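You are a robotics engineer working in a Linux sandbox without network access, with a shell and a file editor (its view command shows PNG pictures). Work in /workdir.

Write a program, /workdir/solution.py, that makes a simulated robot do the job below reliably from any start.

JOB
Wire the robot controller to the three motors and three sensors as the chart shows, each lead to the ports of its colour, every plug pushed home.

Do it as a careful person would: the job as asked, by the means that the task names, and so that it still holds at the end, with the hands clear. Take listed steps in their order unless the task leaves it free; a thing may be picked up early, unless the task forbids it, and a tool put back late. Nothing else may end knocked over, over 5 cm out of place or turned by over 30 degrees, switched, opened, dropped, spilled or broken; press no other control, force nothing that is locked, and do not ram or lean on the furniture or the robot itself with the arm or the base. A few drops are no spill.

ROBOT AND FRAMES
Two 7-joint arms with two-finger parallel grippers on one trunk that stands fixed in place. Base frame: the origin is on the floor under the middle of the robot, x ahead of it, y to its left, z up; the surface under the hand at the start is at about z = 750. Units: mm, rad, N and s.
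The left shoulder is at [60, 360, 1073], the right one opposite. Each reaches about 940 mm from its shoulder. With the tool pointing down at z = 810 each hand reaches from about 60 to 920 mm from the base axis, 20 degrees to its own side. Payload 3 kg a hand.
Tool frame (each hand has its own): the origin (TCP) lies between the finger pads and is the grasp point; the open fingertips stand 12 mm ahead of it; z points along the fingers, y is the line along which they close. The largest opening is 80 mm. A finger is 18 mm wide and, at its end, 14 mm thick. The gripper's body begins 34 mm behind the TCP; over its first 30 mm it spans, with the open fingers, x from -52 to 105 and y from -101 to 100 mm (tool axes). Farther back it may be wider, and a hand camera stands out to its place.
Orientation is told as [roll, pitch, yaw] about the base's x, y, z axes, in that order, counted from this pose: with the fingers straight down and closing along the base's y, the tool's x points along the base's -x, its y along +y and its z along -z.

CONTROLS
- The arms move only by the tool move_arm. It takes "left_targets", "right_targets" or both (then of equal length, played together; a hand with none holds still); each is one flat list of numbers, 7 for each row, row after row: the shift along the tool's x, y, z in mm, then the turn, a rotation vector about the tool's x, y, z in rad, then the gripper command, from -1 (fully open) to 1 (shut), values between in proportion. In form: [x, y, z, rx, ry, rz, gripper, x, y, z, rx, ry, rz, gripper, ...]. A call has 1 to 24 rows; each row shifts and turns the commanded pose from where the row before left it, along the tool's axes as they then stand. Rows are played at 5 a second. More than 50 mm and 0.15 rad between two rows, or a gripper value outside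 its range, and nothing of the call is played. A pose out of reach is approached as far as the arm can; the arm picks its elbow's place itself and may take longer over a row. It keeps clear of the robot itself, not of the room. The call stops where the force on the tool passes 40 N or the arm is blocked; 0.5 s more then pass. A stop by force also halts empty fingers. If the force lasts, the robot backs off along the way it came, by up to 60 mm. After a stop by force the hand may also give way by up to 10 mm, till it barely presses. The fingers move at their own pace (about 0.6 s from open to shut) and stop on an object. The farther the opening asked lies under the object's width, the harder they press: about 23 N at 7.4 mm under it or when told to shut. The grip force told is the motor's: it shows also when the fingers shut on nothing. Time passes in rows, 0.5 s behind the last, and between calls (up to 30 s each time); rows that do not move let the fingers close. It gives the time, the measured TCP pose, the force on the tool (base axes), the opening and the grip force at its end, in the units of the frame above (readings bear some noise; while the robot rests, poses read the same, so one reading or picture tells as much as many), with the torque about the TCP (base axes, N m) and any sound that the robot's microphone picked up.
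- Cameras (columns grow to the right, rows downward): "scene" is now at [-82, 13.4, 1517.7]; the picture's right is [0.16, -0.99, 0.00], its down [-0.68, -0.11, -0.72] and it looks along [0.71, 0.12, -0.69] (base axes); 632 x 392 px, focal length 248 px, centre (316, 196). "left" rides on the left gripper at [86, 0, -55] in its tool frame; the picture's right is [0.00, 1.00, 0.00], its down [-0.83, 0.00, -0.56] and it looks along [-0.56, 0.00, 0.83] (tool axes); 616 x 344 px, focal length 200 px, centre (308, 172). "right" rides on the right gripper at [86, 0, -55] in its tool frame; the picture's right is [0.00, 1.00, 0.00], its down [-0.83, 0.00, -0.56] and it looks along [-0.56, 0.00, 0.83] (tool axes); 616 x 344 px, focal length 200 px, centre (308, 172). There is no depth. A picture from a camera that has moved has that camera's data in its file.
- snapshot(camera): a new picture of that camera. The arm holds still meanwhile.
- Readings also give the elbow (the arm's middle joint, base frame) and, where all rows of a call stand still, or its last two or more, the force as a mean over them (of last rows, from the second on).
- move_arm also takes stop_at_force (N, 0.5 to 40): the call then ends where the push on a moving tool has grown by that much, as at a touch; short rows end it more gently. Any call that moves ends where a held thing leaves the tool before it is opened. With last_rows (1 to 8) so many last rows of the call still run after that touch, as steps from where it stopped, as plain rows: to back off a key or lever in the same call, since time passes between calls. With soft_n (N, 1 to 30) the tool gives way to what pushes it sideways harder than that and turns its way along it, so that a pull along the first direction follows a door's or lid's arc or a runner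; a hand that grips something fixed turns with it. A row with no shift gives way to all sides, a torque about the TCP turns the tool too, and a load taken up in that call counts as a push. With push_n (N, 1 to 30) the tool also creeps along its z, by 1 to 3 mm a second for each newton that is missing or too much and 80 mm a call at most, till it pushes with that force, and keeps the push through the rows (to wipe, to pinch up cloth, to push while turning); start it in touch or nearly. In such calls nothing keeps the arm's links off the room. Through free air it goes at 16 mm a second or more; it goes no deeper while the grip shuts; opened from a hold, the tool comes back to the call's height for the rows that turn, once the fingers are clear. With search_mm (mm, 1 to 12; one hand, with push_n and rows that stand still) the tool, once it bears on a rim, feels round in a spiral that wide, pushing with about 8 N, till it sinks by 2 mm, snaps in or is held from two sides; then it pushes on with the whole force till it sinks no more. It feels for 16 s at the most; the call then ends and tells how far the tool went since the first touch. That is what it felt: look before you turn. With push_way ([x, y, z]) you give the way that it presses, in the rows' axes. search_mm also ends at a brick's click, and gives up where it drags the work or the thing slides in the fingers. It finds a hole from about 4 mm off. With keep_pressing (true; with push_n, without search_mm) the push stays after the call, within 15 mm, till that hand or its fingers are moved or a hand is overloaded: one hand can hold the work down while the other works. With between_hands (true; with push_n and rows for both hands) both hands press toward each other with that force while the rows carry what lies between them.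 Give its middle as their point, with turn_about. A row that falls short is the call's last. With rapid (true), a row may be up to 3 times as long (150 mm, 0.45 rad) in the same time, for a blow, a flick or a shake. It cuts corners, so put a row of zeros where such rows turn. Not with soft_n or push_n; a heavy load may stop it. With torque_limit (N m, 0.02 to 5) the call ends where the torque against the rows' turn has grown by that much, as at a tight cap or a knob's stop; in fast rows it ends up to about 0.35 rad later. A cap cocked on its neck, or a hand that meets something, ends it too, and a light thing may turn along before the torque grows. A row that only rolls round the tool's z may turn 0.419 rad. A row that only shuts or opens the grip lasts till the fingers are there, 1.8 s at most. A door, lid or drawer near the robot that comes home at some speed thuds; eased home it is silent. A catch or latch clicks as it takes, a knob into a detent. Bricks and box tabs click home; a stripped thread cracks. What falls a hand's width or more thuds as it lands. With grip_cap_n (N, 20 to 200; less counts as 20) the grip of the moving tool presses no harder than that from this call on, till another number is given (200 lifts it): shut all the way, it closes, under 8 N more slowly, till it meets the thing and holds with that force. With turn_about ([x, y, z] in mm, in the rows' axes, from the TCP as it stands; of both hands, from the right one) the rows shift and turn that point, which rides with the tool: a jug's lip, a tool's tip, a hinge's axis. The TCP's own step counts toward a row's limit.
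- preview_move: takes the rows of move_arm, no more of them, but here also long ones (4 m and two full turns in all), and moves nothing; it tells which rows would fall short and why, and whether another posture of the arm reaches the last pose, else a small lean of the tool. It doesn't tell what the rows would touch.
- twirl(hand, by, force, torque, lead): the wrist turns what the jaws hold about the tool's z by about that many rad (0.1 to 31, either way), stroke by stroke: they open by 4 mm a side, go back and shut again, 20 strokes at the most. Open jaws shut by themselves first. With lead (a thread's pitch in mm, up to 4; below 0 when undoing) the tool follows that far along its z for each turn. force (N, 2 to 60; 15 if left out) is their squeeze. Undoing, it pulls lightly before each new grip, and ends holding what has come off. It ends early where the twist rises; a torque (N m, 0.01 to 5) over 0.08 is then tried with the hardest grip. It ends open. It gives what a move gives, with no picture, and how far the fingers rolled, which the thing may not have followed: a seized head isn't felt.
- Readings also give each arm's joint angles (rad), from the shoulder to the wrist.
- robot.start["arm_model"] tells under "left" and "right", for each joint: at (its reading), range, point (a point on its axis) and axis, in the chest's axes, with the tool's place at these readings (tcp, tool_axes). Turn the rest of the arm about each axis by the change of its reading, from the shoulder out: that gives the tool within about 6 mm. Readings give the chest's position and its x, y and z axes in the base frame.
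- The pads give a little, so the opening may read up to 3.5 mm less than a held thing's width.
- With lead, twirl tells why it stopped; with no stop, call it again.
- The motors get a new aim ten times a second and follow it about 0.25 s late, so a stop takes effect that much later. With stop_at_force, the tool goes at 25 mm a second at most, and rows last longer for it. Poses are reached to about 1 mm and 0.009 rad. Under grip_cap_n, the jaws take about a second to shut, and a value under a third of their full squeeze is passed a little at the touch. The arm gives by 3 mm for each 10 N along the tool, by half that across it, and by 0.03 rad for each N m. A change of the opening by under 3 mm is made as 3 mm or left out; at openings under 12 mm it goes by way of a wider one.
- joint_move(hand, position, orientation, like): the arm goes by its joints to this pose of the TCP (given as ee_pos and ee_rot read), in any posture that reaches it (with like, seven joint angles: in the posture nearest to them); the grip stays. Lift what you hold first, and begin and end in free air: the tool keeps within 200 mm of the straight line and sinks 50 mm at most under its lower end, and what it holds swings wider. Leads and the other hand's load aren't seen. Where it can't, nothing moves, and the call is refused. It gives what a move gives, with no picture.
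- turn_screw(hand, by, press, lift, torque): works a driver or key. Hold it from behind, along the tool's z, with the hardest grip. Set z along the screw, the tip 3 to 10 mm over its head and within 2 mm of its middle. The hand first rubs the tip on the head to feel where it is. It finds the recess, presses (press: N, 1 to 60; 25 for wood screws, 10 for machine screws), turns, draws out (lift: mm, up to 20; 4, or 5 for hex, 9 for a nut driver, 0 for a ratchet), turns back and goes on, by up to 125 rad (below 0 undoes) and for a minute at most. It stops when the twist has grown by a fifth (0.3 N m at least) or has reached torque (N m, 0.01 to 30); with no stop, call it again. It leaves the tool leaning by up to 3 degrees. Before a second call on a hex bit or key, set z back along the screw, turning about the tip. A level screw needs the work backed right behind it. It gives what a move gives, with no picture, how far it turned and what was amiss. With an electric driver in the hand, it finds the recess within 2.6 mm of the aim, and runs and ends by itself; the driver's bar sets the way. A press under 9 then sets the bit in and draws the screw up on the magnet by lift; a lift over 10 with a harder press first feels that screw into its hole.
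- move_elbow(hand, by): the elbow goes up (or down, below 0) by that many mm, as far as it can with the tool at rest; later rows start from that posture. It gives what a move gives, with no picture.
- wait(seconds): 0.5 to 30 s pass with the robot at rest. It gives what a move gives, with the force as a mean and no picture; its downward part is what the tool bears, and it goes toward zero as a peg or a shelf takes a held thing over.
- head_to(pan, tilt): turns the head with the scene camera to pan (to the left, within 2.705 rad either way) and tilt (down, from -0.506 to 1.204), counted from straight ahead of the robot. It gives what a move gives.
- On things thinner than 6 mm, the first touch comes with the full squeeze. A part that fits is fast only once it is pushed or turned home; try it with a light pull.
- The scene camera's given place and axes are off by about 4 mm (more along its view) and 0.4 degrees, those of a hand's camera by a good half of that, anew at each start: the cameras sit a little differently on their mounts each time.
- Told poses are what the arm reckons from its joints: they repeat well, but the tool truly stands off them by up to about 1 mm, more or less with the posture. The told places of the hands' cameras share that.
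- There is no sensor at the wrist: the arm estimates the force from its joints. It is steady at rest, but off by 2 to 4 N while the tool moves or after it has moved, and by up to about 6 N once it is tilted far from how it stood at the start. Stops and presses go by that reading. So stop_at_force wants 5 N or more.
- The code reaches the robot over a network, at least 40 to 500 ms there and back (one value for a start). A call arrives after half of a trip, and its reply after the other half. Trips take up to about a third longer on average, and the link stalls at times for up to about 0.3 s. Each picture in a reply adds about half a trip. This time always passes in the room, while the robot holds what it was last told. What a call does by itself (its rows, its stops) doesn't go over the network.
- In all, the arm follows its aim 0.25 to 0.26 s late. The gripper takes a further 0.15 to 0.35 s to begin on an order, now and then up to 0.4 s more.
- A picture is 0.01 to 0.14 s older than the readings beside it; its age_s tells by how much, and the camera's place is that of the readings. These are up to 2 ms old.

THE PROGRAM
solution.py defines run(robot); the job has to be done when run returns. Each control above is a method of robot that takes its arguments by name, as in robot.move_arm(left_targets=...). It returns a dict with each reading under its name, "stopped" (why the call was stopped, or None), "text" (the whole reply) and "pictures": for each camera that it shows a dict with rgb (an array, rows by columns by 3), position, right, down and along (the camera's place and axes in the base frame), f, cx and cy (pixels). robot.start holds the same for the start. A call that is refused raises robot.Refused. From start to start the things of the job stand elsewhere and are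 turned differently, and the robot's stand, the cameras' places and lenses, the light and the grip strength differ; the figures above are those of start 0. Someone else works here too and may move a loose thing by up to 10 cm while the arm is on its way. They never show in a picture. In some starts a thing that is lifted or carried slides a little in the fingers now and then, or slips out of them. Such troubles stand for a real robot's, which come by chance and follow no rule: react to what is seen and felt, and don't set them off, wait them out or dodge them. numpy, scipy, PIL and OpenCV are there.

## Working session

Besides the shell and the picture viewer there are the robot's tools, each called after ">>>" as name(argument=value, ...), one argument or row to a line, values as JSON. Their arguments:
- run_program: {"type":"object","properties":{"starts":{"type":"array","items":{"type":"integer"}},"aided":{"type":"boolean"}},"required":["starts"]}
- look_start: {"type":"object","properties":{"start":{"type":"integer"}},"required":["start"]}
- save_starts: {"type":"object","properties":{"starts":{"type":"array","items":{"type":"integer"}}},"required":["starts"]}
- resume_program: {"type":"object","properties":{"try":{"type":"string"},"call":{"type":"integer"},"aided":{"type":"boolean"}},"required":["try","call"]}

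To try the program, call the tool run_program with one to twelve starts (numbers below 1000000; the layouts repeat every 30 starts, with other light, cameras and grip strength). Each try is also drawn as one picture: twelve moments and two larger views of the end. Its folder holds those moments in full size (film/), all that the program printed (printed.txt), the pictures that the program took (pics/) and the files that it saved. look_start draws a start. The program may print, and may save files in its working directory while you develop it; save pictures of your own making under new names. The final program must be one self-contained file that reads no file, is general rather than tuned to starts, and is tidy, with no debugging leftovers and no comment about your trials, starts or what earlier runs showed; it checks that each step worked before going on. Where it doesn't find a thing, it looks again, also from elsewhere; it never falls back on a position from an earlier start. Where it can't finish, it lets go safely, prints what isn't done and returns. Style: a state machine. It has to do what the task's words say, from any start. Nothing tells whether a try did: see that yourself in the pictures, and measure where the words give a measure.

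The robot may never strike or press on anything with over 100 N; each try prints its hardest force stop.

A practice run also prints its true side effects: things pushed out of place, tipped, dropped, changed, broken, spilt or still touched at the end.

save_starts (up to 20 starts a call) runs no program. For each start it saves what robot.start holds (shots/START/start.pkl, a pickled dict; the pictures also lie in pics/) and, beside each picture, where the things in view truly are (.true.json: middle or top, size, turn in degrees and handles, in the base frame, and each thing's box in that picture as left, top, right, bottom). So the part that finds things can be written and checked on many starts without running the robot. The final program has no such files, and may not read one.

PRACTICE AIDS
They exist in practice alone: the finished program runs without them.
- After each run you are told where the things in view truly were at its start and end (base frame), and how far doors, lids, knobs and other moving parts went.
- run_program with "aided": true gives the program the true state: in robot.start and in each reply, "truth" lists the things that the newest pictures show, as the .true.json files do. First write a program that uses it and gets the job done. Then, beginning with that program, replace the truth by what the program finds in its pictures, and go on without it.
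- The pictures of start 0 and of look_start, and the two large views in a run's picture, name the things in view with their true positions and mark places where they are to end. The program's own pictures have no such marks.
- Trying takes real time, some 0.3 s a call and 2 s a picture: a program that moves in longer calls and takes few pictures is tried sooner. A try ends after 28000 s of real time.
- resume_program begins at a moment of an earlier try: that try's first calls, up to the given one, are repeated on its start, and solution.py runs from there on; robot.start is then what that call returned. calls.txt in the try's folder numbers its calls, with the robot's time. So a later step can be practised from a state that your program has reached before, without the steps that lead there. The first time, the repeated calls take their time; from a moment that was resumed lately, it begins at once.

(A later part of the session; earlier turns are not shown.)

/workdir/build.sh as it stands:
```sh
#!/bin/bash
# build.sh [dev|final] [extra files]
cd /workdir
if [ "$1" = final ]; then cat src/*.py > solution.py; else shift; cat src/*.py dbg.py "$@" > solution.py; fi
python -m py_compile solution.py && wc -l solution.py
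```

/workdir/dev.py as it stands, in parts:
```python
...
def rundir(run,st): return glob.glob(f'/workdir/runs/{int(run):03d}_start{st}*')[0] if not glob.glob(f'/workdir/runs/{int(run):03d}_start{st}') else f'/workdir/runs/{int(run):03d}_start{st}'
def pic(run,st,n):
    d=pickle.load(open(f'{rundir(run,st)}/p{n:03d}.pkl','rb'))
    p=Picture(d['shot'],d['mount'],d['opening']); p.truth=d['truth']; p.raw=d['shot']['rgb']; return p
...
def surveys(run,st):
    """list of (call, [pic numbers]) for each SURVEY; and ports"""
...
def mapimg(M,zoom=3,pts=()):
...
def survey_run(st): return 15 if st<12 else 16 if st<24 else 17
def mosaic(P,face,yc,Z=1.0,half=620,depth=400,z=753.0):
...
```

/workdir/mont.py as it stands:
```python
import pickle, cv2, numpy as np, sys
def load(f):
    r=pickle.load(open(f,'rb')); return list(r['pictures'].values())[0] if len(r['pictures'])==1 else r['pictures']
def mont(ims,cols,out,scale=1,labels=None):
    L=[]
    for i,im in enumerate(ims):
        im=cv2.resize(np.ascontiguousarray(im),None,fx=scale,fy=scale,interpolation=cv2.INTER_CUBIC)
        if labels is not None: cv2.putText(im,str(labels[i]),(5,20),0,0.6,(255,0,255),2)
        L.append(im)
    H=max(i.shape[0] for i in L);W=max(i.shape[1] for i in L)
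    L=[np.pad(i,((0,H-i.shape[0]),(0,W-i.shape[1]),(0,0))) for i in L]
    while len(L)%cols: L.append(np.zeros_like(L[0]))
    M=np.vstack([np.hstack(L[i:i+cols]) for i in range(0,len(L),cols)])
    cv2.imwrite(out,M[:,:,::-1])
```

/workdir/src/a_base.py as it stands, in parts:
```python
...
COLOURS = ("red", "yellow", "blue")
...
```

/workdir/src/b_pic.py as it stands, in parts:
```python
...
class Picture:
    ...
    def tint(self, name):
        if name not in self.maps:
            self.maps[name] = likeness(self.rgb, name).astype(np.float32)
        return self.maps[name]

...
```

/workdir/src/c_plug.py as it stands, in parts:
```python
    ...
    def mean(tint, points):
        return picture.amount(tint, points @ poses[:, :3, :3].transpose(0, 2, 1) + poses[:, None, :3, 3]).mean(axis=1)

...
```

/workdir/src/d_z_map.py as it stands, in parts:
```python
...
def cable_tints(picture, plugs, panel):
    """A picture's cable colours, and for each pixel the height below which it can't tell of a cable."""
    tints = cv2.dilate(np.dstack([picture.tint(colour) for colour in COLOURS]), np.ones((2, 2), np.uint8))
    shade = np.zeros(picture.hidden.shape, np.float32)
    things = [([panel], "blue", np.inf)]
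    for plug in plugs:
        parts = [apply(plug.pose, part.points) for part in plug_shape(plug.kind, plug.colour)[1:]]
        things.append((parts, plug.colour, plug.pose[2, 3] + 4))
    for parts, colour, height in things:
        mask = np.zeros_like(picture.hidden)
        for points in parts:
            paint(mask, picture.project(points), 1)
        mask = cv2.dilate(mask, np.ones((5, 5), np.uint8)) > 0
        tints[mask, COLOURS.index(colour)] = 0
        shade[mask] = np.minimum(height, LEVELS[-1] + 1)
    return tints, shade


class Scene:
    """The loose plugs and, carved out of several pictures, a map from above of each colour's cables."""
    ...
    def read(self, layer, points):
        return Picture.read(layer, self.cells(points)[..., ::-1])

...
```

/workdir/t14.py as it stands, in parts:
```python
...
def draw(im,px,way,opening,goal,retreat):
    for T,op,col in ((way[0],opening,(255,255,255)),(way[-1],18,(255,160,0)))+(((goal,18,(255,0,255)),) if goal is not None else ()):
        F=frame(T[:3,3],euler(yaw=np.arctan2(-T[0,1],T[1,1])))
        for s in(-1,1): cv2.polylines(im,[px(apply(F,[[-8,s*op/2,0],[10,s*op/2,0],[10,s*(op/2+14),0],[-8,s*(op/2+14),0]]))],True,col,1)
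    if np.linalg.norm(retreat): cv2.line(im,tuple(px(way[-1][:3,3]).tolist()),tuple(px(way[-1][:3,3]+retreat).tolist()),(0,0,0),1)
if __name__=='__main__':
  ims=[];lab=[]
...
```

View /workdir/v/a.png

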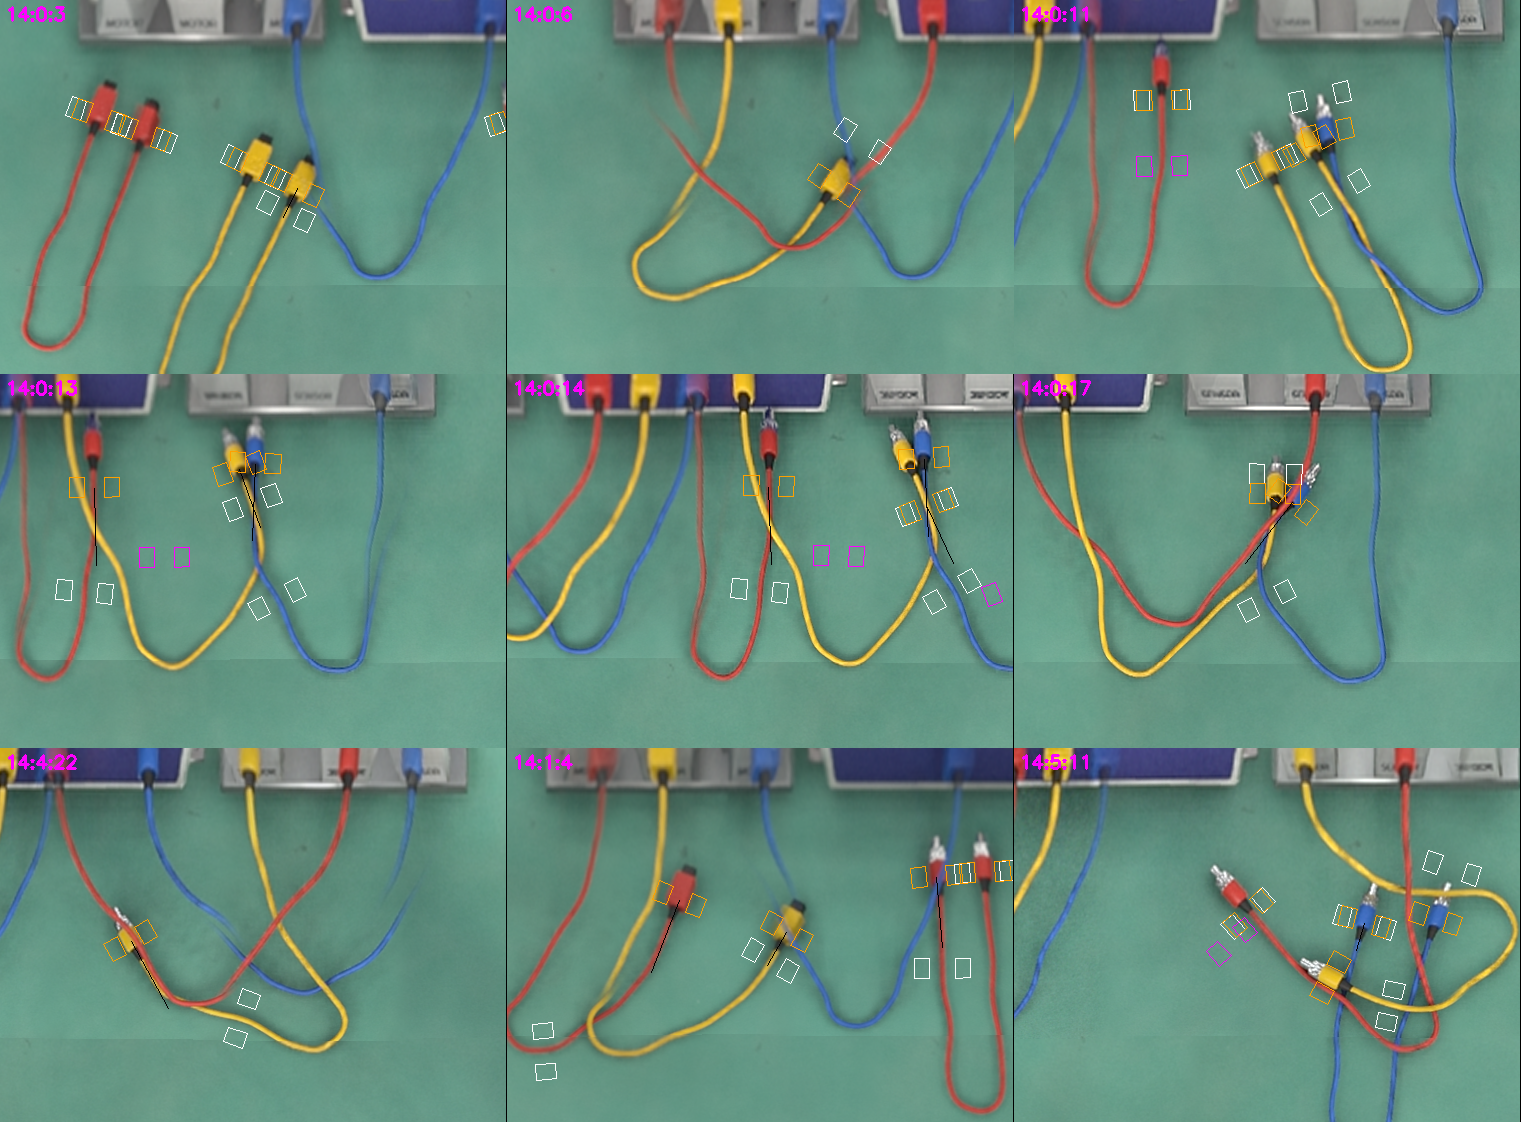

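```bash
cd /workdir && python t14.py s:4 s:13 s:17 s:18 s:22 s:24 s:25 s:28 -c 2 -z 0.85
```

```text
s:4 7.0 0.2 0.4 rmD:1.3/0.0 rmC:0.5/0.0 ymD:1.5/0.0 ymC:0.5/0.0 bmD:1.4/0.0 bmC:1.5/0.0 rsC:0.6/0.6~ rsD:1.7/1.4~ ysC:2.5/1.4~ ysD:0.5/0.0 bsC:1.4/0.0 bsD:0.5/0.0
s:13 9.1 0.2 0.7 rmD:1.9/0.0 rmC:1.0/0.0 ymD:1.5/0.5~ ymC:1.0/0.3~ bmD:1.4/0.0 bmC:1.9/0.3 rsC:1.0/0.0 rsD:1.6/0.1 ysC:4.0/0.1 ysD:1.0/0.4~ bsC:3.9/0.9~ bsD:2.0/1.6~
s:17 7.9 0.2 0.8 rmD:5.8/0.0 rmC:4.4/0.0 ymD:4.9/0.0 ymC:5.8/1.7M bmD:5.0/0.0 bmC:5.2/0.0 rsC:6.9/2.2~ rsD:7.2/1.8~ ysC:4.4/0.0 ysD:4.6/0.0 bsC:4.4/0.0 bsD:4.4/0.0
s:18 7.2 0.2 0.6 rmD:0.8/0.7~ rmC:2.6/0.7~ ymD:1.8/0.0 ymC:2.8/0.0 bmD:2.8/0.5~ bmC:3.9/0.8~ rsC:1.4/0.1 rsD:1.8/0.1 ysC:0.8/0.0 ysD:0.8/0.0 bsC:1.5/0.0 bsD:0.8/0.0
s:22 7.9 0.2 0.6 rmD:2.4/0.0 rmC:4.3/0.0 ymD:3.5/0.0 ymC:3.2/0.0 bmD:3.8/0.0 bmC:2.2/0.0 rsC:2.8/0.0 rsD:2.2/0.0 ysC:4.1/0.1 ysD:2.2/0.1 bsC:4.5/0.0 bsD:2.2/0.0
s:24 8.7 0.3 0.8 rmD:2.8/0.0 rmC:3.6/0.0 ymD:3.3/0.4~ ymC:2.6/0.3~ bmD:3.5/0.0 bmC:2.6/0.0 rsC:2.8/0.0 rsD:3.6/1.0~ ysC:3.2/0.0 ysD:2.6/0.0 bsC:3.2/0.0 bsD:2.7/0.0
s:25 8.0 0.3 0.6 rmD:4.0/0.1 rmC:4.3/0.8~ ymD:3.3/0.0 ymC:4.5/0.1 bmD:4.5/0.1 bmC:4.3/0.3~ rsC:3.3/0.0 rsD:3.8/0.0 ysC:4.6/0.1 ysD:3.5/0.0 bsC:5.5/0.0 bsD:3.7/0.0
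s:28 8.6 0.2 0.8 rmD:2.6/0.0 rmC:3.2/0.0 ymD:2.5/0.4~ ymC:3.5/1.0~ bmD:2.5/0.1 bmC:2.6/0.0 rsC:2.5/0.0 rsD:3.6/0.0 ysC:5.4/1.5~ ysD:2.9/2.4~ bsC:4.6/0.0 bsD:4.0/0.0
```

View /workdir/v/a.png

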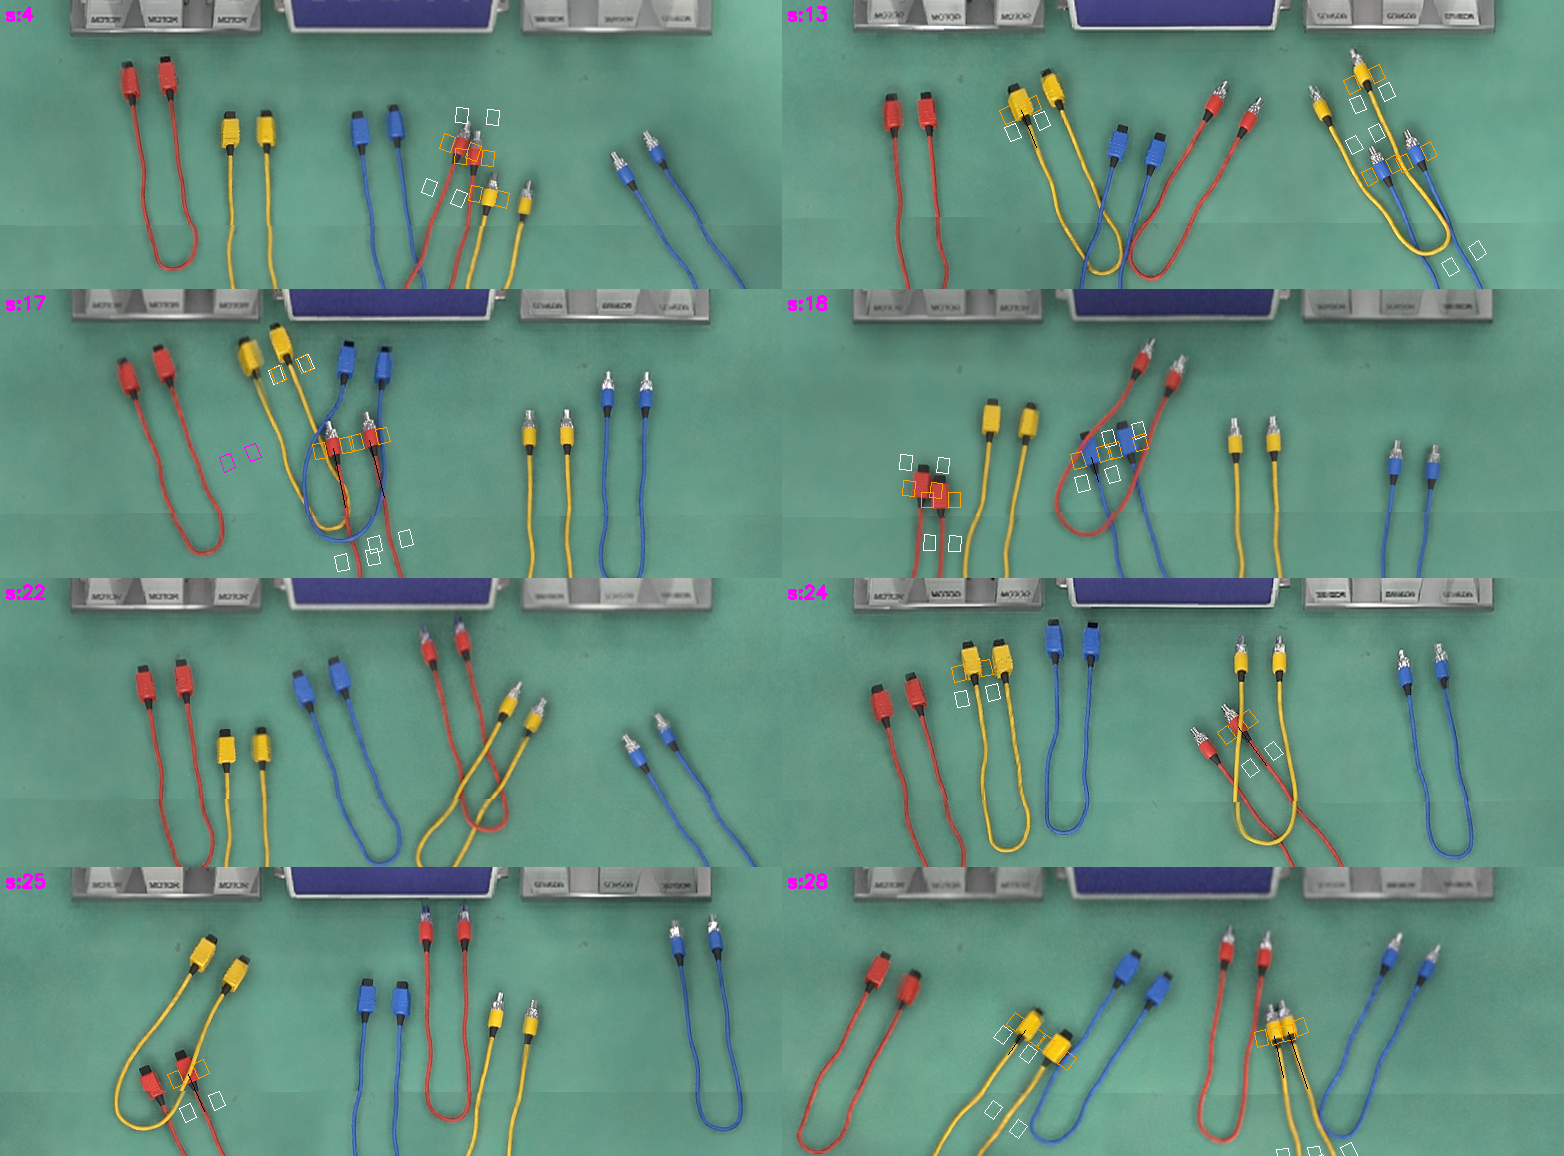

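```bash
cd /workdir && python - <<'EOF'
s=open('src/d_z_map.py').read()
s=s.replace('''    tints = cv2.dilate(np.dstack([picture.tint(colour) for colour in COLOURS]), np.ones((2, 2), np.uint8))
''','''    red, yellow, blue = map(picture.tint, COLOURS)
    tints = cv2.dilate(np.dstack([red * (yellow < 0.2), yellow, blue]), np.ones((2, 2), np.uint8))
''')
open('src/d_z_map.py','w').write(s)
EOF
cat > t15.py <<'EOF'
import sys,time
from dev import *
ims=[];lab=[]
for st in map(int,sys.argv[1:]):
    run=survey_run(st); S,ports=surveys(run,st); P=[pic(run,st,n) for n in S[0][1][1:-1]]
    M=Scene(P,ports); im=mapimg(M,2)
    print(st,len(M.loose),[round(p.score,2) for p in M.loose][-3:])
    ims.append(im[:330,190:-190]);lab.append(str(st))
mont(ims,2,'v/a.png',0.85,lab)
EOF
python t15.py 13 28 24 17
```

```text
13 12 [np.float64(0.64), np.float64(0.64), np.float64(0.62)]
28 12 [np.float64(0.59), np.float64(0.49), np.float64(0.45)]
24 12 [np.float64(0.63), np.float64(0.59), np.float64(0.54)]
17 12 [np.float64(0.55), np.float64(0.51), np.float64(0.5)]
```

View /workdir/v/a.png

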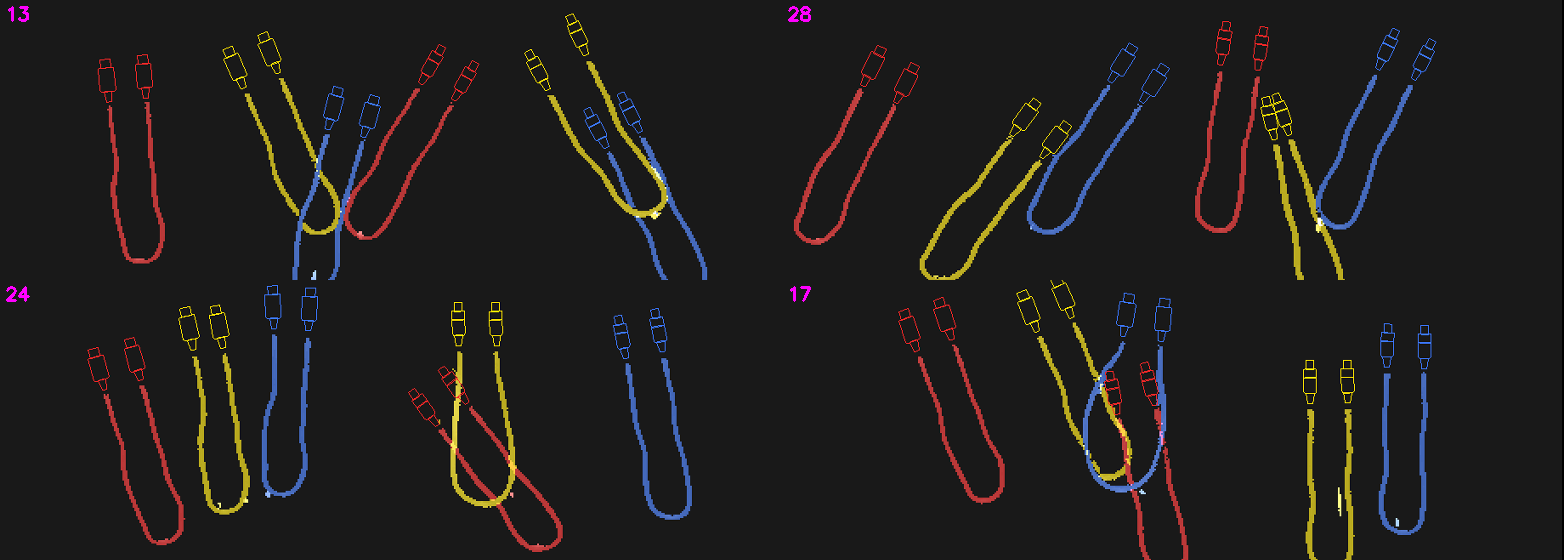

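```bash
cd /workdir && cat > rv.py <<'EOF'
# rv.py RUN:START:a-b,c ... [-c cols -z zoom -h half -d depth]: rounds with plan (new format)
import sys
from dev import *
from t14 import draw
a=sys.argv[1:]; O={'-c':4,'-z':0.85,'-h':230,'-d':290}
for k in O:
    if k in a: i=a.index(k); O[k]=float(a[i+1]); del a[i:i+2]
def rounds(run,st): return pickle.load(open(rundir(run,st)+'/rounds.pkl','rb'))
if __name__=='__main__':
    ims=[];lab=[]
    for spec in a:
        run,st,ks=spec.split(':'); R=rounds(run,st); K=[]
        for k in ks.split(','): K+=list(range(int(k.split('-')[0]),int(k.split('-')[1])+1)) if '-' in k else [int(k)]
        y0=None
        for k in K:
            if k>=len(R): break
            r=R[k]; face=r['ports'][0][2][0,3]; yc=np.mean([p[2][1,3] for p in r['ports']])
            y=r['way'][-1][1,3] if r['way'] else r['ports'][r['port']][2][1,3] if y0 is None else y0
            if O['-h']>400: y=yc
            y0=y
            P=[pic(run,st,n) for n in r['pics']]
            if O['-h']<=400: P=[min(P,key=lambda p:abs(p.place[1]-y)+0.8*(p.place[0]-face))]; y=np.clip(y,P[0].place[1]-40,P[0].place[1]+40)
            im,px=mosaic(P,face,y,O['-z'],half=O['-h'],depth=O['-d'])
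            if r['way']: draw(im,px,r['way'],r['opening'],r['goal'],r['retreat'])
            ims.append(im); lab.append(f"{st}:{k} {' '.join(r['text'].split()[:3])} c{r['call']}")
    mont(ims,int(O['-c']),'v/a.png',1,lab)
EOF
./build.sh dev
```

```text
1376 solution.py
```

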